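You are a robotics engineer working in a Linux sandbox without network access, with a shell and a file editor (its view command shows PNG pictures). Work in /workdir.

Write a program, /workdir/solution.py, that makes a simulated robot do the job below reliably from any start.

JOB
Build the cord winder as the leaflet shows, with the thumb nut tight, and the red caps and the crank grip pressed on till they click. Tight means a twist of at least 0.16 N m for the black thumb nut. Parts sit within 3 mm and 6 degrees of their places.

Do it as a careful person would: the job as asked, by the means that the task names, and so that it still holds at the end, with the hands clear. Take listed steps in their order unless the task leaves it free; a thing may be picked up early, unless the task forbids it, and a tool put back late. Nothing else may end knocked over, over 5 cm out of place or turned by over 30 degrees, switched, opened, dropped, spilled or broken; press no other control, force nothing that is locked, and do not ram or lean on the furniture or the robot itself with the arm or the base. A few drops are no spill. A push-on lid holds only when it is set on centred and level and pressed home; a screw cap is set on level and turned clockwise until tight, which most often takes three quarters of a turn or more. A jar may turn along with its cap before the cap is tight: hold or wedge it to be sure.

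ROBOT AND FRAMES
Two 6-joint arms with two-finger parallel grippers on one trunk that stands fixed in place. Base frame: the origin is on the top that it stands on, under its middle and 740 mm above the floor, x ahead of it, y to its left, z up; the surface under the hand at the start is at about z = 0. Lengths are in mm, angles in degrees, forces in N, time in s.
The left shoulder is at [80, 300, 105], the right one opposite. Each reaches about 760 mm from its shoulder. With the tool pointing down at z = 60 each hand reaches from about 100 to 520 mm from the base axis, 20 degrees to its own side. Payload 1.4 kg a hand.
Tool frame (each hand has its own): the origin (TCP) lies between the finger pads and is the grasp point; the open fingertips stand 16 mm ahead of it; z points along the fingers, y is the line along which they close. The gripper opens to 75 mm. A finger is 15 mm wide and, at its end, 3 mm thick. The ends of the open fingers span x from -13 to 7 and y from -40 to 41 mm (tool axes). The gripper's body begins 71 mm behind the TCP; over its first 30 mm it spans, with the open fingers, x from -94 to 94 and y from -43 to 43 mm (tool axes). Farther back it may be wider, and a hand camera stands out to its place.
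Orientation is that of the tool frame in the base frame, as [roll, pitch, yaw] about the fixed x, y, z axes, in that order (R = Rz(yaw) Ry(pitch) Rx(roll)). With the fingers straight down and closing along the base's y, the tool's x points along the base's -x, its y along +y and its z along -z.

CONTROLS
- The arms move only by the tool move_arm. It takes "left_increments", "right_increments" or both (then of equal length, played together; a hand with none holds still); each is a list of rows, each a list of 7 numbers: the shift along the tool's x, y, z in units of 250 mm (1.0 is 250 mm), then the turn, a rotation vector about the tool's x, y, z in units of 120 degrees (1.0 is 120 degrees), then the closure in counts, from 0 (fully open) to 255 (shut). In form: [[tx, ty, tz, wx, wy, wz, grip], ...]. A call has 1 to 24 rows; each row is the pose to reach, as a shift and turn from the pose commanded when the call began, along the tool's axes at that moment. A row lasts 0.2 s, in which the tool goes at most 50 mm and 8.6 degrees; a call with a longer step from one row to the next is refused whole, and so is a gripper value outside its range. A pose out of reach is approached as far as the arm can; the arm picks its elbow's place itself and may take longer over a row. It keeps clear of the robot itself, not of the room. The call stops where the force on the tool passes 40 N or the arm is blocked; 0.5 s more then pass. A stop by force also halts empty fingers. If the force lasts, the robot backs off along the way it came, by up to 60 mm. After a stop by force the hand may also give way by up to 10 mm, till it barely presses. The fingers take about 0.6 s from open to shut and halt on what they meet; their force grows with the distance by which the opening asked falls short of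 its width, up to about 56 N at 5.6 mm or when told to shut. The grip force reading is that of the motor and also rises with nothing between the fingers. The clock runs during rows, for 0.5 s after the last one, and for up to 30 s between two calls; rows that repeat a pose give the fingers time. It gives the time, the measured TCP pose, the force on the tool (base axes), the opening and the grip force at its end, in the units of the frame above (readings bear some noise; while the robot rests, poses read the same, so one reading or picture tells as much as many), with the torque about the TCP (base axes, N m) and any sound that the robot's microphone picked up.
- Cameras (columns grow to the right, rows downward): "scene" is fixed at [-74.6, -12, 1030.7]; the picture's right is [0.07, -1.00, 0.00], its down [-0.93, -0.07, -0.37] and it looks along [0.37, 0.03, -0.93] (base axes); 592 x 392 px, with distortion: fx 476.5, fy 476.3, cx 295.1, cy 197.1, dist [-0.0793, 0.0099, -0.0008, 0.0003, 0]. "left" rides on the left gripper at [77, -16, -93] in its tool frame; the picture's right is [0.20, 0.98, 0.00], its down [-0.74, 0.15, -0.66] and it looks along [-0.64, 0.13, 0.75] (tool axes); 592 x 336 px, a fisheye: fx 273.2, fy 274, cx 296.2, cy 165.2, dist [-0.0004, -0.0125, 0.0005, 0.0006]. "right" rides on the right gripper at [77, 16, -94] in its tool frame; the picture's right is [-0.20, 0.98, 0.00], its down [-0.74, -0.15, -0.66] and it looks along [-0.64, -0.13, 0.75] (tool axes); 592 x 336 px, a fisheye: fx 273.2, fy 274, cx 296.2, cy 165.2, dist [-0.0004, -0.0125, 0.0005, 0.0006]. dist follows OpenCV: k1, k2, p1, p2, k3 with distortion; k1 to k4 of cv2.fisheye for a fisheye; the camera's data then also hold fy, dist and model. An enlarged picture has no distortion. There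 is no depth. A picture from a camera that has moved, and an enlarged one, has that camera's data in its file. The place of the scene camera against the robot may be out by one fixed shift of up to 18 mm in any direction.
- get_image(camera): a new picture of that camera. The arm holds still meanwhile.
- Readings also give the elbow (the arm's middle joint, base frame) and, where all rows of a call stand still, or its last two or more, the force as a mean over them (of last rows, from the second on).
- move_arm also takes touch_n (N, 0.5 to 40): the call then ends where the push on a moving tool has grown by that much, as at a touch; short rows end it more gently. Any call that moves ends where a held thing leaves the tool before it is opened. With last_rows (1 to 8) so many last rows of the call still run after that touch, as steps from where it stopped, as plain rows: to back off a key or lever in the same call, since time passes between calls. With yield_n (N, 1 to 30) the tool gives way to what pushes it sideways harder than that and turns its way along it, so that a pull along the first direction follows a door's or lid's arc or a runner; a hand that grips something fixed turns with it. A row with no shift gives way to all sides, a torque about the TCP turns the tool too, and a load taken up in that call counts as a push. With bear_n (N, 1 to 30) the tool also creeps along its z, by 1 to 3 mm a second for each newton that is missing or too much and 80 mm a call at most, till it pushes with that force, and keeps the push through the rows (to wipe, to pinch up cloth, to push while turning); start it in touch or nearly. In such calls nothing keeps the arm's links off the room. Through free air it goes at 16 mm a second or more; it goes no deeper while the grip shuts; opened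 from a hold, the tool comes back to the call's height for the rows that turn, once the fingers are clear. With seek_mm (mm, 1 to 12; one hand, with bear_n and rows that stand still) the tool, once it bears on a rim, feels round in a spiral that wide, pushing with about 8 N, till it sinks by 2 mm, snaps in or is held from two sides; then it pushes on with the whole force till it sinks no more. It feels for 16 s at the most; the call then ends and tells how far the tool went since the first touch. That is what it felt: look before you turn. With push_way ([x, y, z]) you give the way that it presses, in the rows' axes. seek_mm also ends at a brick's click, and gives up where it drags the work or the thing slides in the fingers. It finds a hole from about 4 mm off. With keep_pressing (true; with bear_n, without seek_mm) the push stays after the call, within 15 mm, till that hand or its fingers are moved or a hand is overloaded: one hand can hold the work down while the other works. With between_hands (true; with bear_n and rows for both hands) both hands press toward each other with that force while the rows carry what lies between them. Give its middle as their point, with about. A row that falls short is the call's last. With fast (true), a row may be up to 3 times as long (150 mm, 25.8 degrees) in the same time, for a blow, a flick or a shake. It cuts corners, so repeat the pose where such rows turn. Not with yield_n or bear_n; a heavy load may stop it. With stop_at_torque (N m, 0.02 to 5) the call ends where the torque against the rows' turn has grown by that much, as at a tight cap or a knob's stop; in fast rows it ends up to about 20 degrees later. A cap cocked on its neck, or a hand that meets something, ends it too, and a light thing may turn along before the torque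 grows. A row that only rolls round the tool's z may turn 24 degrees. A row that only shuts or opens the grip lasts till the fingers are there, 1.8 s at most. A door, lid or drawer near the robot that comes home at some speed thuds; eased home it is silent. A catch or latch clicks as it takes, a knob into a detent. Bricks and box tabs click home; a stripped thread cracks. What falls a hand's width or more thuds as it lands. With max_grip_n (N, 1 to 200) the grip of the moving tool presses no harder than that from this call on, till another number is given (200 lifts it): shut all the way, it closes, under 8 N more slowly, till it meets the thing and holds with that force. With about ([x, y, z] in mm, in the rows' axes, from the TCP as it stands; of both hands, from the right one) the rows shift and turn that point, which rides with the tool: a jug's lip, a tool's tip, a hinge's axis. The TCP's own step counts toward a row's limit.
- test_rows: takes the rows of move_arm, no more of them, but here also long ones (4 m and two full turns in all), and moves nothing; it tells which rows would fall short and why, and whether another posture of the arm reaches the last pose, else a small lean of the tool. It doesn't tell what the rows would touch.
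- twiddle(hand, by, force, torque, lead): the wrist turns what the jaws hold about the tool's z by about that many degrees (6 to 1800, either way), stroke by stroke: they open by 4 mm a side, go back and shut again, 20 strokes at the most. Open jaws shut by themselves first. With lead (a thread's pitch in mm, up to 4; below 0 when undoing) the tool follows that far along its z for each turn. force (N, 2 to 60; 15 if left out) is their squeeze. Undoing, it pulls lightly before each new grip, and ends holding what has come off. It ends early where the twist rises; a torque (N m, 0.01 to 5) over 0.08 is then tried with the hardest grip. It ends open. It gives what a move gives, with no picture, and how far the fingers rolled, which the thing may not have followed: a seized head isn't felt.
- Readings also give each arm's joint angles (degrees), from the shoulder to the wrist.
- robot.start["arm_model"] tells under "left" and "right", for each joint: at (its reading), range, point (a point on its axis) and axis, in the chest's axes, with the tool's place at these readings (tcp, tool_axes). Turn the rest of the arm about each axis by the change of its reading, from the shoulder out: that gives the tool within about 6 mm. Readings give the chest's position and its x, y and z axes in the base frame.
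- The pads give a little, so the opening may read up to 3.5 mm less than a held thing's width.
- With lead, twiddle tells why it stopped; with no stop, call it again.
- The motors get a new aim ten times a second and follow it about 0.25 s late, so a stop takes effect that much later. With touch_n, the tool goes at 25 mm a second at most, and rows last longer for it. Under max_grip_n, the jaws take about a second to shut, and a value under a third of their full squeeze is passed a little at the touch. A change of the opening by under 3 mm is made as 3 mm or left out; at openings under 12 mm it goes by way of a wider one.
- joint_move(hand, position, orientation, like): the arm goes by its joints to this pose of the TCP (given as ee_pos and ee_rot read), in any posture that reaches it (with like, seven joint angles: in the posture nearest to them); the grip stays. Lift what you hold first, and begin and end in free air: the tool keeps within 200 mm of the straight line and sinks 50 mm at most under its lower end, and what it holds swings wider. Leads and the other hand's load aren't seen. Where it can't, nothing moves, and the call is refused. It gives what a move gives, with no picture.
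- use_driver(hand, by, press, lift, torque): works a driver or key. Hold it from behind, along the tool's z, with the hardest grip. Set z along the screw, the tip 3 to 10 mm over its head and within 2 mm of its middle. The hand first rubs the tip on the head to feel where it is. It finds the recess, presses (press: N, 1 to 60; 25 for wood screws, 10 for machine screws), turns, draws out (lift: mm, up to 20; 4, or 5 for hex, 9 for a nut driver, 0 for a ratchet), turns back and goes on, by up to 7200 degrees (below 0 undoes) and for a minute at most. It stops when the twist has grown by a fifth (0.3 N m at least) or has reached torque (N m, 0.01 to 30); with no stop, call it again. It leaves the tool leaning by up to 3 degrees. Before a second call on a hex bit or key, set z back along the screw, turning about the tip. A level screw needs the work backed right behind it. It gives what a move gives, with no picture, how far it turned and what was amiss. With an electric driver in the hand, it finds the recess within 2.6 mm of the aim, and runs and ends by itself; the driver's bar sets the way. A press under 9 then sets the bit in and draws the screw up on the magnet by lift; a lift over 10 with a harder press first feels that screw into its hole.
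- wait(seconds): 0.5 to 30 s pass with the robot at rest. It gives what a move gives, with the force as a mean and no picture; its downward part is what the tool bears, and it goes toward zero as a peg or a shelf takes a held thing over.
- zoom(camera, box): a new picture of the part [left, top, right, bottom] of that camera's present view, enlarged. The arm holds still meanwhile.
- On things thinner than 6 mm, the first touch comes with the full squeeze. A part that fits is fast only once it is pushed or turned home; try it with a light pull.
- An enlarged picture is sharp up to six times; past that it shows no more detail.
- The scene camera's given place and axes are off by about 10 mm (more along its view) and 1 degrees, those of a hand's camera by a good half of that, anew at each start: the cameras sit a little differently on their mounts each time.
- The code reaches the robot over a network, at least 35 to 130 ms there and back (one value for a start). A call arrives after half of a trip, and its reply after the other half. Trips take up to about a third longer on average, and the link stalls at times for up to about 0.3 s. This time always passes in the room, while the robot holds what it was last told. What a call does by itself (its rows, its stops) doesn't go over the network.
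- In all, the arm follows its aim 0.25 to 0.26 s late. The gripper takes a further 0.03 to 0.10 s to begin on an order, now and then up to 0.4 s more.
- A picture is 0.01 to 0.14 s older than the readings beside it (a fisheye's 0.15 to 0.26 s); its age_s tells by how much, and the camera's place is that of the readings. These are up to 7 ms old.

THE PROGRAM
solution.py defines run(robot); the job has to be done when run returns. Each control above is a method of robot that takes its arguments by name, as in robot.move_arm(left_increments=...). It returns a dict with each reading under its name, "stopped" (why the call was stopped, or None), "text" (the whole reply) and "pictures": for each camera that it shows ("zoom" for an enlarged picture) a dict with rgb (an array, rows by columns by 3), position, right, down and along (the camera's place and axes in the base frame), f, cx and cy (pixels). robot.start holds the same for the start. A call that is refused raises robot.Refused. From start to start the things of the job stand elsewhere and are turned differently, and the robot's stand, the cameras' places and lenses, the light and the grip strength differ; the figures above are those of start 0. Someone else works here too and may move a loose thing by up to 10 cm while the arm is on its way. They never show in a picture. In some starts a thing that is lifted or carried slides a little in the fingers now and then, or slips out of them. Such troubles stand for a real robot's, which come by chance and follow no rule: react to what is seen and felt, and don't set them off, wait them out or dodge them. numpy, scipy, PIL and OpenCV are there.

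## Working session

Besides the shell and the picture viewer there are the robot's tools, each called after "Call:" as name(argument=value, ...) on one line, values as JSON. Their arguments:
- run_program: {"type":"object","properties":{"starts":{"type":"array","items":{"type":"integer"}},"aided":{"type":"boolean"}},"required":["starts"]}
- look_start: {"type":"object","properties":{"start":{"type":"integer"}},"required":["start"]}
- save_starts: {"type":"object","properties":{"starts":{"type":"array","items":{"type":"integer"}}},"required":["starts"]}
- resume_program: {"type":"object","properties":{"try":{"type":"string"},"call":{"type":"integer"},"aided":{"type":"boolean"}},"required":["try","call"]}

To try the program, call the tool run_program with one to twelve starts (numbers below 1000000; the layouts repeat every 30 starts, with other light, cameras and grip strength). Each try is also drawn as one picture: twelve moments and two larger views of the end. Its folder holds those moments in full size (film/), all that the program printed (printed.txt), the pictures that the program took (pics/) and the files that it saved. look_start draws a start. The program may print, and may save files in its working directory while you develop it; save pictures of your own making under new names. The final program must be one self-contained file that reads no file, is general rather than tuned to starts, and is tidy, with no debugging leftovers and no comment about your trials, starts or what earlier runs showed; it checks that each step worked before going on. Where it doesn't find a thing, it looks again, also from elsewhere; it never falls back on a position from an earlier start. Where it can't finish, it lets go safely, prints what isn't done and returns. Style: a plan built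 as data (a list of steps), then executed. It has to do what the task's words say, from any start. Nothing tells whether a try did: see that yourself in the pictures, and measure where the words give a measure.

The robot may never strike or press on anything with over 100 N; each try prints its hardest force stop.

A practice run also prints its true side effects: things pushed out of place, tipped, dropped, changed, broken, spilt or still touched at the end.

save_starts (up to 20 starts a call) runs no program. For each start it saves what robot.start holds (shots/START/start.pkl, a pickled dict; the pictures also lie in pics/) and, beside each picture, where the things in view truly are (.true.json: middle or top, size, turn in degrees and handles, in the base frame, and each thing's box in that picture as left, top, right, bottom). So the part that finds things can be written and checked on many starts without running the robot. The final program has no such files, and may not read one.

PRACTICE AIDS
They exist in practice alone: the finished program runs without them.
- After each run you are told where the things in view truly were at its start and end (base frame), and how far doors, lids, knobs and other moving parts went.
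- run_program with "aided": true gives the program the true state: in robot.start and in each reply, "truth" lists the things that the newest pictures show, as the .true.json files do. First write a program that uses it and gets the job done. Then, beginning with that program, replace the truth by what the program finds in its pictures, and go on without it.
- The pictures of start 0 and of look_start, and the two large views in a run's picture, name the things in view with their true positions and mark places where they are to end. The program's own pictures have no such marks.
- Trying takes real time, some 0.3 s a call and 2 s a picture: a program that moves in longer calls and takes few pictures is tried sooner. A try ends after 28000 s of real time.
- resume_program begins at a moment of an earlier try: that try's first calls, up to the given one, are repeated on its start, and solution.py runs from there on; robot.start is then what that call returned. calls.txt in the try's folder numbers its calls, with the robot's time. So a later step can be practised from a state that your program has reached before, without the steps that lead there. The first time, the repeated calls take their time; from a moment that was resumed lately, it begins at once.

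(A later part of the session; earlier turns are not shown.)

```bash
cd /workdir && cat src/e_table.py src/f_survey.py
```

```text
# ------------------------------------------------------------------ what is on the table

class Part(Body):
    """A loose part; fitted tells whether it is in its place on the winder."""

    def __init__(self, kind, pose):
        super().__init__(kind.solids, pose)
        self.kind, self.fitted = kind, False

    @property
    def middle(self):
        return carry(self.pose, (0, 0, self.kind.height / 2))


class Table:
    """The things that are known to be there."""

    def __init__(self):
        self.plate, self.leaflet, self.parts = None, None, []

    def bodies(self, but=()):
        return [body for body in (self.plate, self.leaflet, *self.parts) if body and body not in but]

    def loose(self, kind):
        return [part for part in self.parts if part.kind is kind and not part.fitted]

    def fitted(self, kind):
        return [part for part in self.parts if part.kind is kind and part.fitted]

    def reel(self):
        """The fitted parts that turn together on the shaft."""
        return [part for kind in (ORANGE, PEG, YELLOW, GRIP) for part in self.fitted(kind)]

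    def cloud(self, but=()):
        return np.vstack([np.empty((0, 3))] + [body.cloud() for body in self.bodies(but)])


# ------------------------------------------------------------------ finding a way

TRAVEL_FLOOR, TRAVEL_ROOM = 68.0, 14.0


def hand_bodies(arm, tool, opening):
    return fingers(tool, opening) + [Body(arm.solids, tool)]


def clearance(arm, q, opening, cloud, load=None):
    """How near the hand at these joint angles, with a load (in the tool's frame), comes to the cloud."""
    tool = arm.tool_at(q)
    bodies = hand_bodies(arm, tool, opening) + ([load.moved(tool)] if load else [])
    bodies.append(Body([WRIST_MOTOR], arm.stand @ links(arm.side, q + arm.offsets)[3]))
    cloud = cloud[np.abs(cloud[:, :2] - tool[:2, 3]).max(1) < 230]
    room = FAR
    for body in bodies:
        lowest = min(carry(body.pose, solid.points)[:, 2].min() for solid in body.solids)
        points = carry(inverse(body.pose), cloud[cloud[:, 2] > lowest - FAR])
        room = min(room, *(solid.distance(points) for solid in body.solids))
    return room


def lowest_point(arm, q, opening, load=None):
    tool = arm.tool_at(q)
    return min(body.corners()[:, 2].min()
               for body in hand_bodies(arm, tool, opening) + ([load.moved(tool)] if load else []))


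def leaning_out(arm, tool):
    """Joint angles for the tool, leaned outward as far as the wrist's range makes it necessary."""
    bearing = math.radians(arm.bearing_to(tool[:3, 3]))
    axis = np.array([math.sin(bearing), -math.cos(bearing), 0])
    for extra in np.radians(np.arange(0, 50, 2)):
        q = arm.joints_for(motion(np.r_[0, 0, 0, axis * extra], tool[:3, 3]) @ tool)
        if joint_room(q) > 0:
            return q
    return None


def route(arm, goal, cloud):
    """Joint waypoints to the goal that keep clear of things: up, over and down, as low as will do."""
    start, end = arm.joints, arm.joints_for(goal)
    if joint_room(end) < -2:
        raise Trouble(f"the {arm.name} arm can't reach there")
    ends = [arm.tool, goal]
    rooms = [min(TRAVEL_ROOM, clearance(arm, q, arm.opening, cloud, arm.load) - 3) for q in (start, end)]

    def rise(tool, height):
        return [leaning_out(arm, shift(z=z - tool[2, 3]) @ tool)
                for z in np.linspace(tool[2, 3], height, int(max(height - tool[2, 3], 0) / 20 + 1.9))[1:]]

    def shortfall(q, wanted):
        return wanted - clearance(arm, q, arm.opening, cloud, arm.load)

    best = None
    for height in np.arange(min(tool[2, 3] for tool in ends), 290, 20):
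        up, down = rise(ends[0], height), rise(ends[1], height)
        if any(q is None for q in up + down):
            break
        first, last = ([start] + up)[-1], ([end] + down)[-1]
        over = [first] + arm.between(first, last, 15.0)
        faults = [shortfall(q, rooms[0]) for q in up] + [shortfall(q, rooms[1]) for q in down]
        for q in over:
            way = [np.linalg.norm(arm.tool_at(q)[:2, 3] - tool[:2, 3]) for tool in ends]
            faults.append(shortfall(q, min(TRAVEL_ROOM, *(room + 0.2 * far for room, far in zip(rooms, way)))))
            if min(way) > 25:
                faults.append(TRAVEL_FLOOR - lowest_point(arm, q, arm.opening, arm.load))
        if best is None or max(faults) < best[0]:
            best = max(faults), up + ([end] + down)[::-1]
        if best[0] <= 0:
            break
    if best is None or best[0] > TRAVEL_ROOM - 5:
        raise Trouble(f"there is no free way for the {arm.name} arm")
    return best[1]


def travel(arm, table, goal, but=()):
    arm.set_calibration(arm.calibration)
    if not arm.follow(route(arm, goal, table.cloud(but)), pace=22.0 if arm.load else 38.0):
        raise Trouble(f"the {arm.name} arm was stopped on its way: {arm.reply['stopped']}")


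def lookout(arm, point, swing, tilt, height):
    """A pose within reach, as near to the wanted one as can be, with the point in view below the fingertips."""
    changes = [(more, up) for more in range(-45, 31, 3) for up in range(-60, 31, 10) if height + up >= 120]
    for more, up in sorted(changes, key=lambda change: abs(change[0]) + abs(change[1]) / 2):
        tool = hand_pose((0, 0, height + up), arm.bearing_to(np.array(point)) + swing, tilt + more)
        camera = (tool @ arm.mount)[:3, 3]
        sight = tool[:3, :3] @ unit(np.array([-0.42, arm.side * 0.1, 1]))
        tool = shift(*(np.array(point) - camera - sight * (point[2] - camera[2]) / sight[2])) @ tool
        if sight[2] < -0.3 and joint_room(arm.joints_for(tool)) > 1 and arm.reach_to(tool[:3, 3]) > 165:
            return tool
    raise Trouble(f"the {arm.name} arm can't get a view of that place")


# ------------------------------------------------------------------ calibrating an arm on the plate

WIDE_BOX = (128, 0, 464, 336)
# Where to look for the plate (robot's frame, for the left arm), and the views of it that fix the
# arm's calibration: (swing, tilt, height).
PLATE_GUESSES = [(330, -30, 15), (330, 120, 15), (330, -170, 15), (220, 0, 15)]
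PLATE_VIEWS = [(0, 22, 185), (-35, 25, 185), (35, 25, 185), (0, 42, 175), (15, 30, 235), (-15, 12, 175)]


def spot_plate(view):
    """The plate's rough pose in a view that shows most of it, else None."""
    seen = view.cover(view.hand, 6) == 0
    evidence = (seen * (view.colour("plate") * (1 - view.colour("green")) - 0.4)).astype(np.float32)
    cells = np.stack(np.meshgrid(np.arange(-100, 101) * 4.0, np.arange(-100, 101) * 4.0, [18.0]), -1)[:, :, 0]
    best = (0.25, None)
    for yaw in range(-90, 90, 4):
        frame = shift(300) @ spin(2, yaw)
        pixels = view.project(carry(frame, cells))
        score = cv2.blur(sample(evidence, pixels) * view.shows(pixels), (33, 65), borderType=cv2.BORDER_CONSTANT)
        if score.max() > best[0]:
            row, column = np.unravel_index(score.argmax(), score.shape)
            best = score.max(), frame @ shift(*cells[row, column, :2])
    return best[1]


def fit_plate(view, pose, spread, colour_windows):
    fit = Fit([(view, [Body(PLATE, pose)], view.hand)], pose[:3, 3], spread, colour_windows)
    return fit, fit.move @ pose


def solve_arm(arm, sights):
    """Calibrates the arm so that the cameras' poses agree with the sights of the plate.

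    A sight holds joint angles, the camera's pose as seen from the plate and that pose's weight.
    """
    def misfit(values):
        arm.set_calibration(values)
        errors = [weight @ step_of(arm.tool_at(q) @ arm.mount @ inverse(camera), camera[:3, 3])
                  for q, camera, weight in sights]
        return np.r_[np.ravel(errors), (values - usual) / CALIBRATION_SPREAD]

    usual = np.r_[arm.calibration[:2], 0, arm.calibration[3], np.zeros(13)]
    arm.set_calibration(least_squares(misfit, arm.calibration, loss="soft_l1", max_nfev=30).x)


def sight_of(q, view, fit, pose):
    """What a fit of the plate tells about the camera that took the view."""
    lever = np.eye(6)
    lever[:3, 3:] = np.cross(view.camera[:3, 3] - pose[:3, 3], np.eye(3))
    lever = np.kron(np.eye(2), pose[:3, :3].T) @ lever
    doubt = lever @ np.linalg.inv(fit.information / 20 + 1e-6 * np.eye(6)) @ lever.T
    doubt += np.diag(np.r_[[0.8] * 3, np.radians([0.15] * 3)] ** 2)
    return q, inverse(pose) @ view.camera, np.linalg.inv(np.linalg.cholesky(doubt))


def find_plate(arm):
    """Ties the arm's frame to the plate with one view."""
    for x, y, z in PLATE_GUESSES:
        travel(arm, Table(), lookout(arm, (x, y * arm.side, z), 0, 35, 195))
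        view = arm.view(WIDE_BOX)
        pose = spot_plate(view)
        if pose is None:
            continue
        fits = [fit_plate(view, pose @ spin(2, turn), [25, 25, 20, 5, 5, 6], (40, 30, 22, 15, 10, 7, 5))
                for turn in (0, 180)]
        fit, pose = max(fits, key=lambda pair: pair[0].quality)
        if fit.quality > 0.45:
            sight = sight_of(arm.joints, view, fit, pose)
            arm.set_calibration(np.r_[pose[:2, 3], 0, heading(pose[:2, 0]), np.zeros(13)])
            solve_arm(arm, [sight])
            return [(arm.joints, view)], [sight]
    raise Trouble(f"the {arm.name} camera doesn't find the base plate")


def retaken(arm, q, view):
    """The view with its camera and hand where the arm's present calibration puts them."""
    move = arm.tool_at(q) @ arm.mount @ inverse(view.camera)
    view.camera, view.hand = move @ view.camera, [body.moved(move) for body in view.hand]
    return view


def calibrate_arm(arm, table):
    """Finds where the arm stands from the plate and how far its joints are off; gives the views."""
    shots, sights = find_plate(arm)
    table.plate = Body(PLATE, np.eye(4))
    for swing, tilt, height in PLATE_VIEWS:
        travel(arm, table, lookout(arm, (0, 0, 20), swing * arm.side, tilt, height))
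        view = arm.view_of(table.plate.corners(), 20)
        shots.append((arm.joints, view))
        fit, pose = fit_plate(view, np.eye(4), [10, 10, 10, 2, 2, 2], (30, 20, 14, 9, 6))
        if fit.quality > 0.45:
            sights.append(sight_of(arm.joints, view, fit, pose))
            solve_arm(arm, sights)
    for _ in range(2):
        fits = [(q, view, *fit_plate(retaken(arm, q, view), np.eye(4), [1, 1, 1, 0.2, 0.2, 0.2], (6,)))
                for q, view in shots]
        sights = [sight_of(*entry) for entry in fits if entry[2].quality > 0.5]
        if len(sights) < 4:
            raise Trouble(f"the {arm.name} arm's views of the plate don't agree")
        solve_arm(arm, sights)
    return [retaken(arm, q, view) for q, view in shots]


# ------------------------------------------------------------------ finding the leaflet and the parts

def find_leaflet(views, table):
    """The leaflet, from the places where its white margin is brighter than what lies around it."""
    half = LEAFLET_WIDTH / 2
    edge = np.array([(0, y, 0) for y in np.linspace(4 - half, half - 4, 14)]
                    + [(0, side * half, z) for side in (1, -1) for z in range(8, 80, 12)])
    outward = np.where(edge[:, 2:] > 0, np.sign(edge) * [0, 1, 0], -UP)
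    probes = carry(LEAFLET_LEAN, edge + outward * np.array([-4, 5, 16])[:, None, None])
    maps = [(view, np.log(view.image[..., 1] + 4), 1.0 - view.cover(view.hand + [table.plate], 3)) for view in views]

    def best_of(xs, ys, yaws):
        places = np.array([(x, y, yaw) for x in xs for y in ys for yaw in yaws])
        turned = {yaw: carry(spin(2, yaw), probes) for yaw in yaws}
        points = np.array([turned[yaw] + (x, y, 0) for x, y, yaw in places], np.float32)
        total, seen = 0.0, 1.0
        for view, brightness, free in maps:
            pixels = view.project(points)
            level = sample(brightness, pixels)
            weight = (sample(free, pixels) * view.shows(pixels)).min(1)
            total += weight * np.clip((level[:, 0] - level[:, 1:].max(1)) / 0.15, -0.3, 1)
            seen += weight
        scores = (total / seen).mean(1)
        return scores.max(), places[scores.argmax()]

    _, (x, y, yaw) = best_of(range(160, 340, 6), range(-220, 221, 8), range(-9, 10, 3))
    score, (x, y, yaw) = best_of(x + np.arange(-8, 9, 2), y + np.arange(-12, 13, 3), yaw + np.arange(-2, 3))
    dbg('leaflet', score, x, y, yaw)
    return Body(LEAFLET, shift(x, y) @ spin(2, yaw)) if score > 0.25 else None


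def turned_to_marks(view, kind, pose, others):
    """The pose, turned about its axis so that studs, holes and pin lie where the colour has gaps."""
    if not len(kind.marks):
        return pose
    poses = [pose @ spin(2, yaw) for yaw in range(0, 360, 2)]
    pixels = view.project(np.array([carry(pose, kind.marks) for pose in poses]))
    face = view.cover([Body(kind.solids[:1], pose @ np.diag([0.95, 0.95, 1, 1]))]) > view.cover(others, 6)
    gaps = cv2.GaussianBlur(np.where(face, 1 - view.colour(kind.colour), 0.1), (0, 0), 2 * view.scale(pose[:3, 3]))
    return poses[np.argmax((sample(gaps, pixels) * view.shows(pixels)).sum(1))]


def likeness(view, part, others):
    """How fully the part's colour fills its place in the view without spilling over its outline."""
    own, band = view.cover([part]), max(2, round(3 * view.scale(part.middle)))
    free = view.cover(others, 2) == 0
    inside, outside = free & (own > 0), free & (view.cover([part], band) > view.cover([part], 1))
    colour = view.colour(part.kind.colour)
    return colour[inside].sum() / (inside.sum() + 20) - colour[outside].sum() / (outside.sum() + 20)


def fit_resting(view, part, others, reach):
    """The part where it rests according to the view, within reach of where it was thought to be."""
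    others = view.near(part, others + view.hand, reach)
    pose = search(view, [part], others, part.middle, reach, True) @ part.pose
    part = Part(part.kind, turned_to_marks(view, part.kind, pose, others))
    turn = 0.01 if lean(part.pose) < 45 and not len(part.kind.marks) else 8
    windows = np.maximum(view.scale(part.middle) * np.array([3, 2, 1.2]), 3)
    fit = Fit([(view, [part], others)], part.middle, [5, 5, 1, 0.01, 0.01, turn], windows, (windows[-1], 4, 3, 2.5))
    part = Part(part.kind, fit.move @ part.pose)
    part.merit = fit.quality * likeness(view, part, others)
    return part


TABLE_CELLS = np.stack(np.meshgrid(np.arange(-210.0, 330, 3), np.arange(-450.0, 540, 3), [0.0]), -1)[:, :, 0]
FAIR_MERIT = 0.22


def find_parts(views, kind, known, count):
    """Up to count parts of the kind that the views show beside the known bodies."""
    cells = TABLE_CELLS + UP * kind.solids[0].centre[2]
    pixels = [view.project(cells) for view in views]
    weights = [view.shows(at) * view.scale(cells) for view, at in zip(views, pixels)]
    colours = [sample(view.colour(kind.colour), at) for view, at in zip(views, pixels)]

    def mask(bodies):
        for view, at, weight in zip(views, pixels, weights):
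            weight *= 1 - sample(view.cover(bodies or view.hand, 4), at)

    mask(None)
    mask(known)
    found, untried, size = [], np.ones(cells.shape[:2]), int(kind.radius / 2)
    for _ in range(count + 7):
        votes = sum(weight * colour for weight, colour in zip(weights, colours)) / (sum(weights) + 0.8)
        votes = (cv2.blur(votes, (size, size)) - cv2.blur(votes, (3 * size, 3 * size))) * untried
        cell = np.unravel_index(votes.argmax(), votes.shape)
        if votes[cell] < 0.12 or len(found) == count:
            break
        guess = Part(kind, shift(*cells[cell][:2]))
        best = sorted(views, key=lambda view: -view.clarity(guess, known + found))[:3]
        part = max((fit_resting(view, guess, known + found, 25) for view in best), key=lambda part: part.merit)
        dbg(kind.name, round(votes[cell], 2), cells[cell], part.pose[:2, 3], round(part.merit, 2))
        untried *= np.linalg.norm(cells - cells[cell], axis=2) > kind.radius
        if part.merit > FAIR_MERIT:
            found.append(part)
            mask([part])
    return found


# Places to look at for loose parts (for the left arm), each with the hand's tilt.
LOOKOUTS = [((130, 120, 0), 30), ((150, 240, 0), 25), ((130, 370, 0), 20), ((-70, 320, 0), 5)]
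MIRROR_Y = 60.0


def park(arm, table):
    bearing = math.radians(25 * arm.side)
    place = arm.foot + 215 * np.array([math.cos(bearing), math.sin(bearing)])
    travel(arm, table, hand_pose((*place, 175), math.degrees(bearing), 10))


def look_around(arm, table):
    views = []
    for (x, y, z), tilt in LOOKOUTS:
        travel(arm, table, lookout(arm, (x, y if arm.side > 0 else MIRROR_Y - y, z), 0, tilt, 180))
        views.append(arm.view(WIDE_BOX))
    park(arm, table)
    return views


def survey(arms, table):
    for arm in arms:
        travel(arm, table, hand_pose((300, 380 * arm.side, 150), 25 * arm.side, 8))
        arm.calibrate_camera()
    views = []
    for arm in arms:
        arm.set_opening(0)
        views += calibrate_arm(arm, table) + look_around(arm, table)
        dbg(arm.name, arm.calibration)
    table.leaflet = find_leaflet(views, table)
    for kind in KINDS:
        table.parts += find_parts(views, kind, table.bodies(), kind.count)
```

```bash
cd /workdir && cat src/g_work.py; cat jl.py show.py dev.py lg.sh
```

```text
# ------------------------------------------------------------------ choosing a grasp

PINCH, FINGERTIP = 11.0, 16.0
HOVER, ABOVE, GAP = 50.0, 22.0, 4.0
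PICK_PLAY, RELEASE_PLAY = 13.0, 8.0


class Step:
    """One part to be put on a post that stands at a place on the plate or on a carrier.

    top and seat: the heights of the post's end and of the fitted part's foot; finish: what
    brings the part home once it is over the post.
    """

    def __init__(self, name, kind, carrier, at, top, seat, finish):
        self.name, self.kind, self.carrier, self.finish = name, kind, carrier, finish
        self.at, self.top, self.seat = at, top, seat

    def pose(self, table, height):
        """The pose of the part with its foot at this height on the post."""
        return (table.fitted(self.carrier)[0].pose if self.carrier else np.eye(4)) @ shift(*self.at, height)


def grasp_pose(foot, kind, bearing, tilt):
    """The tool as it holds an upright part whose foot is at the given point."""
    corner = (FINGERTIP - PINCH) * math.cos(math.radians(tilt)) + 6 * abs(math.sin(math.radians(tilt)))
    return hand_pose(foot + UP * (kind.tips + corner), bearing, tilt) @ shift(z=-PINCH)


def ease(arm, tools, opening, cloud, load=None):
    """How comfortably the hand takes these poses: 0 with room to spare, below -10 not at all."""
    joints = [arm.joints_for(tool) for tool in tools]
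    room = min(map(joint_room, joints))
    if room < 1.5 or min(arm.reach_to(tool[:3, 3]) for tool in tools) < 120:
        return -99.0
    cloud = cloud[cloud[:, 2] > min(lowest_point(arm, q, opening) for q in joints) - 1]
    free = min(clearance(arm, q, opening, cloud, load) for q in joints)
    return -99.0 if free < 1.5 else 1.5 * min(free - 8, 0) + 0.5 * min(room - 6, 0)


def best_bearing(arm, point, rate, bearings=None):
    """The rating and bearing that rate best, with a liking for the arm's own direction."""
    own = arm.bearing_to(point)
    best = (-99.0, own)
    for bearing in sorted(own + np.arange(-90, 91, 10) if bearings is None else bearings,
                          key=lambda bearing: abs(wrap(bearing - own))):
        cost = (wrap(bearing - own) / 45) ** 2
        if -cost > best[0]:
            best = max(best, (rate(bearing) - cost, bearing))
    return best


def lowest_hold(step):
    """The height down to which the hand can take the part before the post's end meets its palm."""
    return max(step.seat, step.top - step.kind.tips - 66)


class Grasp:
    """How one arm takes a part and brings it to its post: a tilt, and a bearing at each end."""

    def __init__(self, arm, table, step, part, tilt):
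        self.arm, self.part, self.tilt = arm, part, tilt
        kind, cloud = part.kind, table.cloud([part])
        feet = [step.pose(table, height)[:3, 3] for height in (lowest_hold(step), step.top + ABOVE)]

        def rate_pick(bearing):
            tool = grasp_pose(part.pose[:3, 3], kind, bearing, tilt)
            tools = [tool @ shift(z=-back) for back in (0, HOVER / 2, HOVER)] + [shift(z=30) @ tool]
            return ease(arm, tools, kind.width + PICK_PLAY, cloud)

        def rate_place(bearing):
            tools = [grasp_pose(foot, kind, bearing, tilt) for foot in feet]
            return ease(arm, tools, kind.width + RELEASE_PLAY, cloud)

        place, self.place_bearing = best_bearing(arm, feet[0], rate_place)
        bearings = None
        if len(kind.marks):
            turn = heading(part.pose[:2, 0]) - wanted_yaw(table, kind)
            bearings = [self.place_bearing + turn + more for more in range(0, 360, 60 if kind is ORANGE else 360)]
        pick, self.pick_bearing = best_bearing(arm, part.pose[:3, 3], rate_pick, bearings) if place > -50 else (0, 0)
        self.rating = pick + place - ((tilt - 20) / 12) ** 2


def wanted_yaw(table, kind):
    """The turn of a disc in its place: the crank toward the robot, the holes over the pegs."""
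    return wrap(heading(table.fitted(ORANGE)[0].pose[:2, 0]), 60) if kind is YELLOW else 0.0


def choose_grasp(arms, table, step):
    options = [(arm, part) for part in table.loose(step.kind) for arm in arms]
    options.sort(key=lambda option: option[0].reach_to(option[1].pose[:3, 3]))
    best = None
    for arm, part in options:
        for tilt in (20, 27, 13, 34, 6, 41):
            grasp = Grasp(arm, table, step, part, tilt)
            if best is None or grasp.rating > best.rating:
                best = grasp
            if best.rating > -1.5:
                return best
    if best is None or best.rating < -40:
        raise Trouble(f"no hand can take a {step.kind.name} to its place")
    return best


# ------------------------------------------------------------------ taking a part

def padded(body, margin):
    corners = body.corners()
    return np.vstack([corners + way * margin for way in np.vstack([np.eye(3), -np.eye(3)])])


def fine_fit(view, part, others, spread, reach, axes=np.eye(4)):
    """The fit of a part that is known to within reach."""
    others = view.near(part, others + view.hand)
    scale = view.scale(part.middle)
    windows = [max(5.0, scale * size) for size in (2.5, 1.6, 1.0, 0.6) if size <= reach]
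    by_colour = windows if part.kind.colour not in ("white", "black") else []
    return Fit([(view, [part], others)], part.middle, spread, by_colour,
               windows[len(by_colour):] + [5, 4, 3, 2.5, 2, 2], axes)


def sight_loose(arm, table, part, reach):
    """Looks at a part on the table and brings its pose up to date; gives its foot as the arm sees it."""
    view = arm.view_of(padded(part, reach))
    others = table.bodies([part])
    seen = fit_resting(view, part, others, reach)
    if seen.merit < FAIR_MERIT:
        raise Trouble(f"the {part.kind.name} isn't where it was")
    fit = fine_fit(view, seen, others, [3, 3, 0.7, 0.3, 0.3, 3 if len(part.kind.marks) else 0.01], 1)
    foot = carry(fit.move, seen.pose[:3, 3])
    dbg('sight', part.kind.name, foot, foot - part.pose[:3, 3], 'merit %.2f q %.2f' % (seen.merit, fit.quality))
    part.pose = shift(*foot[:2]) @ spin(2, heading((fit.move @ seen.pose)[:2, 0]))
    return foot


def sight_held(arm, table, view, reach):
    """Brings the pose of the part in the hand up to date."""
    tool = arm.tool
    part = Part(arm.load.kind, tool @ arm.load.pose)
    spread = np.array([1.5, 0.4, 1.5, 0.5, 3, 0.5]) * max(reach, 0.5)
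    fit = fine_fit(view, part, table.bodies(), spread, reach, tool)
    change = step_of(inverse(tool) @ fit.move @ tool, arm.load.middle)
    arm.load.pose = inverse(tool) @ fit.move @ part.pose
    dbg('held', 'q %.2f' % fit.quality, 'change', change[:3], np.degrees(change[3:]), 'at', arm.load.pose[:3, 3], 'lean %.1f' % lean(tool @ arm.load.pose))
    return fit.quality


def pick(grasp, table):
    arm, part, kind = grasp.arm, grasp.part, grasp.part.kind

    def tool_for(foot, back):
        return grasp_pose(foot, kind, grasp.pick_bearing, grasp.tilt) @ shift(z=-back)

    arm.set_opening(kind.width + PICK_PLAY)
    travel(arm, table, tool_for(part.pose[:3, 3], HOVER))
    foot = sight_loose(arm, table, part, 20)
    arm.line(tool_for(foot, 16))
    foot = sight_loose(arm, table, part, 5)
    arm.settle(tool_for(foot, 0), 1.2, 3)
    dbg('grasp error', arm.tool[:3, 3] - tool_for(foot, 0)[:3, 3])
    arm.set_opening(0)
    dbg('closed', arm.opening, arm.reply[arm.name + '_grip_force'], arm.tool[:3, 3] - tool_for(foot, 0)[:3, 3])
    held = inverse(arm.tool) @ shift(z=foot[2]) @ part.pose
    held[1, 3] = 0
    table.parts.remove(part)
    arm.load = Part(kind, held)
    arm.line(shift(z=25) @ arm.tool)
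    sight_held(arm, table, arm.view_of(padded(arm.load.moved(arm.tool), 3)), 2)


# ------------------------------------------------------------------ putting a part on its post

def sight_fixture(arm, table, step, view, reach):
    """Ties the arm's frame to what the post stands on, as the view shows it."""
    reel = table.reel()
    targets = reel if step.carrier else [table.plate] + [part for part in table.parts if part.fitted]
    others = table.bodies(targets) + view.hand + ([arm.load.moved(arm.tool)] if arm.load else [])
    end = step.pose(table, step.top)[:3, 3]
    centre = np.r_[SHAFT, end[2]] if step.carrier else end
    windows = [max(5.0, view.scale(end) * size) for size in (3, 2, 1.2, 0.6) if size <= reach]
    spread = reach * np.array([1, 1, 1, 0.15, 0.15, 1 if step.carrier else 0.15])
    fit = Fit([(view, targets, others)], centre, spread, windows, windows[-2:] + [4, 3, 2.5, 2, 2])
    turn = motion([0, 0, 0, 0, 0, step_of(fit.move, centre)[5] if step.carrier else 0], centre)
    for part in reel:
        part.pose = turn @ part.pose
    arm.correct(turn @ inverse(fit.move), view)
    change = step_of(fit.move, end)
    dbg('fixture', 'q %.2f n %d' % (fit.quality, fit.count), change[:3], np.degrees(change[3:]))
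    return fit.quality


def holding_at(arm, pose, bearing, tilt):
    """The tool, near the given bearing and tilt, with which the held part has this pose."""
    tool = hand_pose((0, 0, 0), bearing, tilt)
    held = tool @ arm.load.pose
    held = motion(np.r_[0, 0, 0, aligning(held[:3, 2], pose[:3, 2])], held[:3, 3]) @ held
    turn = heading((inverse(pose) @ held)[:2, 0])
    if len(arm.load.kind.marks):
        turn = 60 * round(turn / 60)
    return pose @ spin(2, turn) @ inverse(arm.load.pose)


def offset_of(arm, table, step):
    """Where the held part's foot is against the post's end."""
    return carry(arm.tool, arm.load.pose[:3, 3]) - step.pose(table, step.top)[:3, 3]


def bring(grasp, table, step):
    arm = grasp.arm

    def tool_for(height):
        pose = step.pose(table, height) @ spin(2, wanted_yaw(table, step.kind))
        return holding_at(arm, pose, grasp.place_bearing, grasp.tilt)

    def look(reach):
        end = step.pose(table, step.top)[:3, 3]
        view = arm.view_of(np.vstack([padded(arm.load.moved(arm.tool), 2), end - 20 * UP]))
        sight_held(arm, table, view, reach)
        sight_fixture(arm, table, step, view, 0.6)
        dbg('offset', offset_of(arm, table, step))

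    travel(arm, table, tool_for(step.top + ABOVE))
    sight_fixture(arm, table, step, arm.view(WIDE_BOX), 3)
    look(2)
    for _ in range(4):
        arm.line(tool_for(step.top + GAP), pace=6)
        dbg('moved', offset_of(arm, table, step))
        look(1)
        if np.linalg.norm(offset_of(arm, table, step)[:2]) < 0.6:
            break
    return tool_for


def lower(arm, table, step, tool_for, height, **options):
    arm.line(tool_for(height), pace=3, free=False, **options)
    dbg('lowered to', round(height - step.top, 1), offset_of(arm, table, step), 'F', arm.reply[arm.name + '_force'], arm.reply['stopped'], 'w', arm.opening, arm.heard)
    return offset_of(arm, table, step)[2] + step.top


def set_down(arm, table, step, tool_for):
    for height in (step.top - 4, step.top - 10, lowest_hold(step)):
        lower(arm, table, step, tool_for, height)


def press_on(arm, table, step, tool_for):
    for height in (step.top - 3, step.seat, step.seat - 5, step.seat - 10, step.seat - 15, step.seat - 20, step.seat - 27, step.seat - 35):
        lower(arm, table, step, tool_for, height)

        if arm.heard:
            break
    arm.line(arm.tool, free=False)


def screw_on(arm, table, step, tool_for):
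    raise Trouble("not written")


def fit_part(arms, table, step):
    grasp = choose_grasp(arms, table, step)
    arm = grasp.arm
    dbg('STEP', step.name, arm.name, grasp.part.pose[:2, 3], 'tilt', grasp.tilt, 'bearings %.0f %.0f' % (grasp.pick_bearing, grasp.place_bearing), 'rating %.1f' % grasp.rating)
    for other in arms:
        if other is not arm and other.reach_to(other.tool[:3, 3]) > 230:
            park(other, table)
    pick(grasp, table)
    tool_for = bring(grasp, table, step)
    step.finish(arm, table, step, tool_for)
    part = Part(step.kind, step.pose(table, step.seat) @ spin(2, heading((inverse(step.pose(table, 0)) @ arm.tool @ arm.load.pose)[:2, 0])))
    arm.view_of(padded(part, 10))
    arm.set_opening(step.kind.width + RELEASE_PLAY)
    above = tool_for(step.top + ABOVE)
    arm.load, part.fitted = None, True
    table.parts.append(part)
    arm.line(above)
    view = arm.view_of(padded(part, 15))
    sight_fixture(arm, table, step, view, 1.2)
    fit = fine_fit(view, part, table.bodies([part]), [0.5, 0.5, 4, 1, 1, 2], 2.5)
    dbg(' seated', 'q %.2f' % fit.quality, step_of(fit.move, part.middle)[:3], np.degrees(step_of(fit.move, part.middle)[3:]))


PLAN = [
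    *[Step(f"grey roller {n}", ROLLER, None, at, PIN_TOP, 46.4, set_down) for n, at in enumerate(PINS, 1)],
    *[Step(f"red cap {n}", CAP, None, at, PIN_TOP, 76.9, press_on) for n, at in enumerate(PINS, 1)],
    Step("lower white ring", RING, None, SHAFT, SHAFT_TOP, 20.4, set_down),
    Step("orange disc", ORANGE, None, SHAFT, SHAFT_TOP, 30.4, set_down),
    *[Step(f"blue peg {n}", PEG, ORANGE, at, STUD_TOP, 8.0, set_down) for n, at in enumerate(STUDS, 1)],
    Step("yellow disc", YELLOW, None, SHAFT, SHAFT_TOP, 88.4, set_down),
    Step("upper white ring", RING, None, SHAFT, SHAFT_TOP, 116.4, set_down),
    Step("black thumb nut", NUT, None, SHAFT, SHAFT_TOP, 126.7, screw_on),
    Step("green crank grip", GRIP, YELLOW, CRANK, CRANK_TOP, 8.5, press_on),
]


def run(robot):
    arms, table = [Arm(robot, name) for name in SIDES], Table()
    survey(arms, table)
    for step in PLAN:
        fit_part(arms, table, step)
exec(open('/workdir/dev.py').read())
def jointlog(run,state=None):
    R=records(run); out=[]
    def pose(r,h):
        T=shift(*r[h+'_ee_pos']); T[:3,:3]=Rotation.from_euler('xyz',r[h+'_ee_rot'],degrees=True).as_matrix(); return T
    if state: S=pickle.load(open(state,'rb')); aim={h:d['aim'] for h,d in zip(SIDES,S['arms'])}; n0=S['n']
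    else: aim={h:pose(R[0][2],h) for h in SIDES}; n0=0
    for n,(name,kw,r) in enumerate(R):
        if name!='move_arm': continue
        for h in SIDES:
            if h+'_increments' in kw:
                rows=np.array(kw[h+'_increments']); P=[aim[h]@motion(np.r_[x[:3]*250,np.radians(x[3:6]*120)],np.zeros(3)) for x in rows]
                out.append(dict(n=n+n0,h=h,cmd=np.array([solve_joints(SIDES[h],p) for p in [aim[h]]+P]),q=solve_joints(SIDES[h],pose(r,h)),grip=rows[-1,6],F=r[h+'_force'],stop=r['stopped'],t=r['t'],qr=np.array(r[h+'_joint angles'])[[0,1,3,4,5,6]]))
                aim[h]=pose(r,h) if r['stopped'] else P[-1]
    return out
if __name__=='__main__':
    L=jointlog(sys.argv[1],sys.argv[2] if sys.argv[2]!='-' else None); last={}
    for e in L:
        if int(sys.argv[3])<=e['n']<=int(sys.argv[4]) and e['h'] in last:
            f=lambda a:' '.join('%5.1f'%x if abs(x)>9.9 else '%5.2f'%x for x in a)
            print(e['n'],e['h'][0],len(e['cmd'])-1,'dcmd',f(e['cmd'][-1]-e['cmd'][0]),'| dq',f(e['q']-last[e['h']]),'| cmd-q',f(e['cmd'][-1]-e['q']),'| q',e['q'].round().astype(int))
        last[e['h']]=e['q']
# show.py run first last [size] [cols]: the pictures of calls first..last with the last fits drawn in
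exec(open('/workdir/dev.py').read())
run=sys.argv[1]; a,b=int(sys.argv[2]),int(sys.argv[3]); size=int(sys.argv[4]) if len(sys.argv)>4 else 300; cols=int(sys.argv[5]) if len(sys.argv)>5 else 1800//size
R=records(run); d=glob.glob(f'/workdir/runs/{run}*')[0]; F={}
n0=int(open(d+'/out.txt').readline()[1:].split()[0]) if not os.path.exists(d+'/state_00.pkl') or open(d+'/out.txt').readline().count('state') else 0
with open(d+'/fits.pkl','rb') as f:
    while True:
        try: n,px,m=pickle.load(f); F.setdefault(n,[]).append((px,m))
        except EOFError: break
ims=[]
for n,(name,kw,r) in enumerate(R):
    n+=n0
    if a<=n<=b and name in('zoom','get_image'):
        im=list(decode(r)['pictures'].values())[0]['rgb'].copy()
        if not os.environ.get('RAW'):
          for px,m in F.get(n,[])[-2:]:
            for u,k in zip(px,m): cv2.circle(im,tuple(np.round(u*16).astype(int)),16,(255,0,255) if k else (0,255,255),-1,cv2.LINE_AA,4)
        im=cv2.resize(im[::-1,::-1],(size,size),interpolation=cv2.INTER_AREA); cv2.putText(im,str(n),(4,16),0,.5,(255,255,0),1,cv2.LINE_AA); ims.append(im)
sheet(ims,min(cols,len(ims)))
import glob,pickle,json,sys,time,os
for _f in sorted(glob.glob('/workdir/src/*.py')): exec(compile(open(_f).read(),_f,'exec'))
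from PIL import Image
np.set_printoptions(precision=2,suppress=True,linewidth=200)
def draw(v,o=None,m=None,size=None):
    im=np.clip(v.image,0,255).astype(np.uint8).copy()
    if o is not None:
        for k,u in enumerate(o.pixels): cv2.circle(im,tuple(np.round(u*16).astype(int)),14,(255,0,255) if m is None or m[k] else (0,255,255),-1,cv2.LINE_AA,4)
    im=im[::-1,::-1].copy()
    return im if size is None else cv2.resize(im,(size,size),interpolation=cv2.INTER_AREA)
def drawfit(F,shots,size=None):
    out=[];k=0
    for (v,_,_),o in zip(shots,F.outlines): out.append(draw(v,o,F.matched[k:k+len(o.pixels)],size)); k+=len(o.pixels)
    return out
def sheet(ims,cols=4,path='/workdir/tmp/a.png'):
    ims=list(ims)
    while len(ims)%cols: ims.append(ims[0]*0)
    Image.fromarray(np.vstack([np.hstack(ims[k:k+cols]) for k in range(0,len(ims),cols)])).save(path)
class Fake:
    def __init__(s,start): s.start=pickle.load(open(f'/workdir/shots/{start}/start.pkl','rb')); s.queue=[]
    def move_arm(s,**k): return s.queue[0]['read']
    def zoom(s,**k): return {'pictures':{'zoom':s.queue.pop(0)['pic']}}
def records(run):
    out=[]
    with open(glob.glob(f'/workdir/runs/{run}*/rec.pkl')[0],'rb') as f:
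        while True:
            try: out.append(pickle.load(f))
            except EOFError: return out
def decode(r):
    r=dict(r)
    if r.get('pictures'): r['pictures']={k:{**p,'rgb':cv2.imdecode(np.frombuffer(p['rgb'],np.uint8),1) if isinstance(p['rgb'],bytes) else p['rgb']} for k,p in r['pictures'].items()}
    return r
class End(BaseException): pass
class Replay:
    class Refused(Exception): pass
    def __init__(s,run,stop=None): s.rec=records(run); s.start=s.rec[0][2]; s.n=0; s.t=0; s.stop=stop or len(s.rec)-1; s.truth=None
    def __getattr__(s,name):
        def call(**kw):
            if s.n>=s.stop: raise End()
            s.n+=1; nm,k,r=s.rec[s.n]
            if nm!=name: print('replay diverges at',s.n,nm,name); raise End()
            s.t=r.get('t',s.t); return decode(r)
        return call
def dbg(*a): print(*a)
def loadviews(s,D=[]):
    if not D: D.append(pickle.load(open('/workdir/tmp/views.pkl','rb')))
    return [View(pic,cam,fingers(tool,0)+[Body(PALM,tool)],grey) for n,q,pic,cam,tool,grey in D[0][s]['views']]
#!/bin/bash
# lg.sh run [from call] [to call]
awk -v a=${2:-0} -v b=${3:-99999} '{n=substr($1,2)+0; if (substr($1,1,1)!="[") {if (ok && $0 !~ /^(right_|left_|chest|right j|left j)/) print; next} ok=(n>=a && n<=b); if (ok) print}' /workdir/runs/$1*/out.txt | grep -v '^\[[0-9 ]*\] [a-z ]* 0\.[0-9]* \[' | cut -c1-${W:-200}
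```

```bash
cd /workdir && ls runs runs/014_start0 runs/014_start0/film; cat runs/014_start0/printed.txt | tail -30
```

```text
runs:
001_start0
003_start0
004_start0
004_start7
005_start0
005_start7
006_start1
006_start2
006_start3
006_start4
006_start5
006_start7
007_start0
007_start7
008_start0
009_start0
009_start3
009_start7
010_start0
010_start1
010_start2
010_start3
010_start4
010_start5
010_start6
010_start7
010_start8
010_start9
011_start0
011_start1
011_start2
011_start3
011_start5
011_start7
012_start0
013_start0
014_start0

runs/014_start0:
calls.txt
film
film.png
fits.pkl
out.txt
pics
printed.txt
rec.pkl
solution.py
state_04.pkl
state_05.pkl
state_06.pkl
state_07.pkl
state_08.pkl
state_09.pkl
state_10.pkl
state_11.pkl
state_12.pkl
state_13.pkl
state_14.pkl

runs/014_start0/film:
00_177s.png
01_196s.png
02_208s.png
03_232s.png
04_262s.png
05_294s.png
06_310s.png
07_345s.png
08_384s.png
09_426s.png
10_449s.png
11_491s.png
```

View /workdir/runs/014_start0/film.png

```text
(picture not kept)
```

```bash
cd /workdir && W=170 ./lg.sh 014 168 300
```

```text
[168 0] state 4 saved at call 168
[168 0] STEP lower white ring right [127.71  32.51] tilt 20 bearings 34 47 rating 0.0
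[171 180] sight white ring [126.94  33.54   2.24] [-0.76  1.03  2.18] merit 0.37 q 0.84
[173 182] sight white ring [126.84  33.44   1.73] [-0.1  -0.1   1.73] merit 0.23 q 0.73
[176 185] grasp error [ 0.56 -0.45  0.17]
[177 186] closed 28.7 56.0 [ 0.46 -0.35  0.17]
[179 188] held q 0.65 change [-0.29  0.02 -0.31] [ 0.15 -1.61  0.18] at [ 2.62  0.02 18.59] lean 0.7
[181 191] fixture q 0.76 n 187 [-1.61  1.22  1.51] [-0.03  0.05  0.05]
[182 191] held q 0.49 change [ 1.88  0.68 -2.83] [-0.35  2.75  0.03] at [ 4.73  0.72 15.68] lean 3.3
[182 191] fixture q 0.47 n 145 [-0.41 -0.13  1.22] [-0.03 -0.07 -0.01]
[182 191] offset [ 0.91 -0.76 17.14]
[183 193] moved [-1.13  0.56  1.79]
[184 193] held q 0.41 change [-0.07 -0.    0.03] [-0.41 -0.1   0.15] at [ 4.65  0.76 15.71] lean 0.5
[184 193] fixture q 0.77 n 74 [ 0.32 -0.38 -1.31] [ 0.   -0.01 -0.  ]
[184 193] offset [-1.42  1.02  3.1 ]
[185 194] moved [-0.57 -0.36  3.15]
[186 194] held q 0.47 change [ 0.4   0.16 -0.62] [-0.53 -0.01  0.29] at [ 5.05  0.97 15.09] lean 0.8
[186 194] fixture q 0.72 n 74 [ 0.42 -0.22  0.13] [ 0.   -0.01  0.  ]
[186 194] offset [-1.56 -0.43  3.45]
[187 195] moved [ 0.18 -0.36  3.17]
[188 195] held q 0.45 change [0.01 0.   0.05] [ 0.33  0.16 -0.16] at [ 5.08  0.94 15.13] lean 0.4
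[188 195] fixture q 0.75 n 78 [-0.11  0.31 -0.34] [ 0. -0. -0.]
[188 195] offset [ 0.31 -0.7   3.46]
[189 196] moved [ 0.03 -0.67  3.32]
[190 196] held q 0.46 change [-0.01 -0.03 -0.03] [-0.47 -0.18  0.16] at [ 5.06  0.95 15.11] lean 0.4
[190 196] fixture q 0.71 n 78 [ 0.32 -0.36 -0.16] [ 0. -0. -0.]
[190 196] offset [-0.29 -0.3   3.51]
[191 197] lowered to -4.0 [-0.96 -0.45 -3.77] F [1.8, 1.1, 0.4] None w 28.7 
[192 199] lowered to -10.0 [ -1.    -0.98 -11.47] F [2.1, 3.2, 2.2] None w 28.7 
[193 204] lowered to -67.5 [ -1.92  -1.28 -66.38] F [-0.3, 0.3, 1.5] None w 28.7 
[197 208] fixture q 0.74 n 418 [-0.32 -0.5   0.25] [ 0.28 -0.13  0.05]
[197 208] state 5 saved at call 197
[197 208] STEP orange disc left [-113.6   279.62] tilt 20 bearings 305 -50 rating -0.3
[201 216] sight orange disc [-112.86  278.81   -0.15] [ 0.74 -0.81 -0.08] merit 0.59 q 0.75
[203 218] sight orange disc [-113.15  278.98    0.03] [-0.29  0.17  0.03] merit 0.65 q 0.73
[206 220] grasp error [-1.49  2.27  9.87]
[207 222] closed 28.9 55.9 [-1.4   2.58  9.73]
[209 223] held q 0.73 change [-0.12 -0.02 -0.13] [-0.05  0.47 -0.08] at [ 6.82 -0.01 38.62] lean 1.9
[211 228] fixture q 0.86 n 52 [-0.34 -1.02  1.16] [ 0.07 -0.11 -0.05]
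[212 228] held q 0.72 change [-0.01 -0.05 -0.14] [-0.03  0.07 -0.02] at [ 6.83 -0.06 38.48] lean 1.5
[212 228] fixture q 0.85 n 55 [ 0.05 -0.02  0.02] [ 0.01 -0.01 -0.01]
[212 228] offset [ 2.57 -2.48 17.83]
[213 229] moved [ 1.53 -0.46 -0.79]
[214 229] held q 0.74 change [ 0.14 -0.03  0.11] [ 0.91 -0.29  2.38] at [ 6.89 -0.09 38.61] lean 1.4
[214 229] fixture q 0.80 n 82 [-0.14  0.29  0.8 ] [ 0.02 -0.19  0.08]
[214 229] offset [ 1.63 -0.76 -1.74]
[215 230] moved [ 2.06 -0.52 -0.01]
[216 230] held q 0.75 change [-0.01  0.01 -0.04] [-0.03 -0.01  0.02] at [ 6.88 -0.07 38.58] lean 0.9
[216 230] fixture q 0.80 n 92 [-0.68 -0.49 -0.12] [ 0.01 -0.29 -0.05]
[216 230] offset [ 2.75 -0.01  0.13]
[217 232] moved [ 0.82 -0.21  2.85]
[218 232] held q 0.76 change [-0.01  0.02  0.  ] [ 0.02 -0.02  0.01] at [ 6.86 -0.06 38.58] lean 0.5
[218 232] fixture q 0.82 n 85 [-0.59 -0.16  0.03] [-0.03 -0.14 -0.03]
[218 232] offset [ 1.44 -0.05  2.81]
[219 233] moved [-0.   -0.06  2.68]
[220 233] held q 0.76 change [-0.   -0.01 -0.02] [-0.02 -0.01  0.02] at [ 6.86 -0.06 38.57] lean 0.6
[220 233] fixture q 0.86 n 82 [0.22 0.32 0.05] [-0.01 -0.1   0.07]
[220 233] offset [-0.22 -0.38  2.65]
[221 234] lowered to -4.0 [-0.45  0.92 -5.5 ] F [2.4, -3.5, 0.3] None w 28.7 
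[222 236] lowered to -10.0 [ -0.38   1.02 -11.51] F [2.0, -4.0, 0.7] None w 28.7 
[224 242] lowered to -78.0 [  0.63   1.41 -79.71] F [2.0, -3.1, -1.1] None w 28.7 
[228 246] fixture q 0.78 n 464 [-0.03  0.2  -1.74] [-0.15  0.52 -0.11]
[228 246] state 6 saved at call 228
[228 246] STEP blue peg 1 left [  3.57 338.74] tilt 20 bearings -5 -45 rating 0.0
[231 251] sight blue peg [  4.19 337.58  -0.2 ] [ 0.62 -1.15 -0.03] merit 0.85 q 0.95
[233 252] sight blue peg [  3.8  336.49  -0.24] [-0.39 -1.1  -0.24] merit 0.51 q 0.92
[236 255] grasp error [-2.33 -0.14 -0.12]
[237 257] closed 19.0 56.6 [-2.23  0.33 -0.02]
[239 258] held q 0.75 change [-0.72  0.37 -0.2 ] [0.23 0.96 0.28] at [ 8.97  0.3  42.13] lean 0.8
[241 262] fixture q 0.84 n 260 [-0.73 -0.88  0.07] [ 0.12  0.12 -0.29]
[242 262] held q 0.93 change [ 0.29 -0.07 -0.38] [ 0.28 -0.35  0.42] at [ 9.08  0.18 41.81] lean 0.4
[242 262] fixture q 0.71 n 273 [0.07 0.12 0.39] [0.03 0.12 0.04]
[242 262] offset [ 0.14  1.94 18.45]
[243 264] moved [0.59 1.06 4.62]
[244 264] held q 0.87 change [ 0.49 -0.11 -0.49] [-0.12 -0.87 -0.05] at [ 9.13  0.12 41.48] lean 1.1
[244 264] fixture q 0.74 n 219 [ 0.32  0.28 -0.13] [-0.17 -0.07  0.17]
[244 264] offset [0.11 0.84 5.04]
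[245 265] moved [0.49 1.46 2.14]
[246 265] held q 0.89 change [ 0.14 -0.04 -0.08] [ 0.06 -0.32  0.09] at [ 9.11  0.07 41.45] lean 0.2
[246 265] fixture q 0.58 n 202 [ 2.22 -0.45 -1.1 ] [ 0.07 -0.12  0.2 ]
[246 265] offset [-1.75  1.86  3.27]
[247 266] moved [ 0.47 -0.33  3.66]
[248 266] held q 0.89 change [-0.01  0.02 -0.01] [-0.04  0.13 -0.1 ] at [ 9.16  0.08 41.42] lean 0.1
[248 266] fixture q 0.68 n 224 [-1.47  1.46  1.15] [-0.07  0.1  -0.15]
[248 266] offset [ 1.9  -1.73  2.53]
[249 267] moved [ 1.11 -1.3   2.75]
[250 267] held q 0.88 change [ 0.18 -0.04 -0.14] [ 0.01 -0.41  0.1 ] at [ 9.13  0.05 41.35] lean 0.3
[250 267] fixture q 0.71 n 219 [-0.16 -0.16  0.3 ] [ 0.03  0.02 -0.01]
[250 267] offset [ 1.25 -1.17  2.53]
[251 269] lowered to -4.0 [ 0.49  0.03 -4.85] F [0.5, -2.1, 1.1] None w 19.0 
[252 270] lowered to -10.0 [ 0.63 -0.31 -9.26] F [-0.1, -0.6, 2.1] None w 19.0 
[253 271] lowered to -15.5 [  0.59  -0.21 -14.75] F [-0.8, -0.5, 1.2] None w 19.0 
[257 274] fixture q 0.83 n 458 [-0.23 -0.52 -0.23] [ 0.06 -0.25 -0.49]
[257 274] state 7 saved at call 257
[257 274] STEP blue peg 2 left [ 65.47 273.88] tilt 20 bearings -15 -53 rating 0.0
[260 278] sight blue peg [ 65.38 273.24  -0.49] [-0.09 -0.64 -0.19] merit 0.85 q 0.88
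[262 280] sight blue peg [ 65.06 272.53  -0.22] [-0.32 -0.71 -0.22] merit 0.73 q 0.86
[265 283] grasp error [0.96 0.41 0.3 ]
[266 284] closed 19.0 56.0 [0.86 0.42 0.3 ]
[268 286] held q 0.95 change [-0.52  0.28 -0.75] [0.53 0.89 0.32] at [12.1   0.07 40.83] lean 1.4
[270 291] fixture q 0.89 n 266 [-0.62  0.6   0.57] [0.03 0.12 0.01]
[271 291] held q 0.87 change [ 1.51 -0.34 -1.58] [-0.39 -2.54  0.3 ] at [12.32 -0.01 39.71] lean 2.1
[271 291] fixture q 0.73 n 364 [-0.01  0.26  0.39] [ 0.14 -0.06 -0.03]
[271 291] offset [-0.87 -0.87 18.08]
[272 293] moved [-0.89  0.31  3.55]
[273 293] held q 0.89 change [ 0.11 -0.01 -0.15] [-0.   -0.15  0.03] at [12.35 -0.02 39.58] lean 0.4
[273 293] fixture q 0.73 n 308 [ 0.29  0.4  -0.57] [0.03 0.02 0.15]
[273 293] offset [-1.23 -0.03  4.23]
[274 294] moved [-1.53  0.84  1.89]
[275 294] held q 0.90 change [-0.14  0.01  0.19] [ 0.03  0.19 -0.  ] at [12.31 -0.02 39.75] lean 0.5
[275 294] fixture q 0.77 n 283 [0.45 0.06 0.17] [-0.06  0.03 -0.08]
[275 294] offset [-1.93  0.7   1.58]
[276 295] moved [-0.96 -0.47  2.7 ]
[277 295] held q 0.85 change [ 0.2  -0.04 -0.25] [-0.05 -0.32  0.04] at [12.34 -0.03 39.55] lean 0.4
[277 295] fixture q 0.74 n 300 [ 0.05 -0.03  0.49] [ 0.05 -0.1   0.09]
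[277 295] offset [-1.07 -0.37  2.39]
[278 296] moved [-1.17  0.6   2.86]
[279 296] held q 0.89 change [-0.15  0.03  0.19] [0.06 0.25 0.03] at [12.32 -0.02 39.7 ] lean 0.4
[279 296] fixture q 0.76 n 294 [-0.38 -0.28 -0.59] [-0.02  0.1   0.01]
[279 296] offset [-0.74  0.82  3.31]
[280 298] lowered to -4.0 [ 0.81 -0.1  -2.45] F [-0.1, -1.0, 2.3] None w 18.9 
[281 299] lowered to -10.0 [  0.01   0.4  -10.75] F [0.4, -0.3, 3.3] None w 18.9 
[282 300] lowered to -15.5 [  0.45   0.18 -11.87] F [-2.6, 1.7, 4.8] None w 18.9 
[286 303] fixture q 0.85 n 677 [ 1.4   0.42 -0.37] [-0.13 -0.21 -0.98]
[286 303] state 8 saved at call 286
[286 303] STEP blue peg 3 left [ 78.36 209.2 ] tilt 20 bearings -25 -58 rating 0.0
[289 307] sight blue peg [ 76.64 208.88  -1.86] [-1.72 -0.32 -1.67] merit 0.70 q 0.82
[291 309] sight blue peg [ 78.63 206.55  -2.7 ] [ 1.99 -2.33 -2.7 ] merit 0.59 q 0.68
[293 311] grasp error [-0.01  0.73 -0.72]
[294 312] closed 18.9 55.4 [ 1.41 -0.16 -0.52]
[296 314] held q 0.58 change [ 0.18  0.29 -1.89] [-0.72 -2.71 -0.19] at [11.34  0.63 39.33] lean 2.1
[298 320] fixture q 0.88 n 292 [0.22 0.34 1.08] [-0.18 -0.03  0.06]
[299 320] held q 0.65 change [ 1.7  -0.66 -2.49] [-0.54 -1.93  0.02] at [12.04  0.24 37.14] lean 1.5
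[299 320] fixture q 0.75 n 249 [-0.01  0.01 -0.1 ] [ 0.04 -0.08 -0.  ]
[299 320] offset [-0.2  -1.79 17.47]
[300 322] moved [0.86 1.13 2.94]
```

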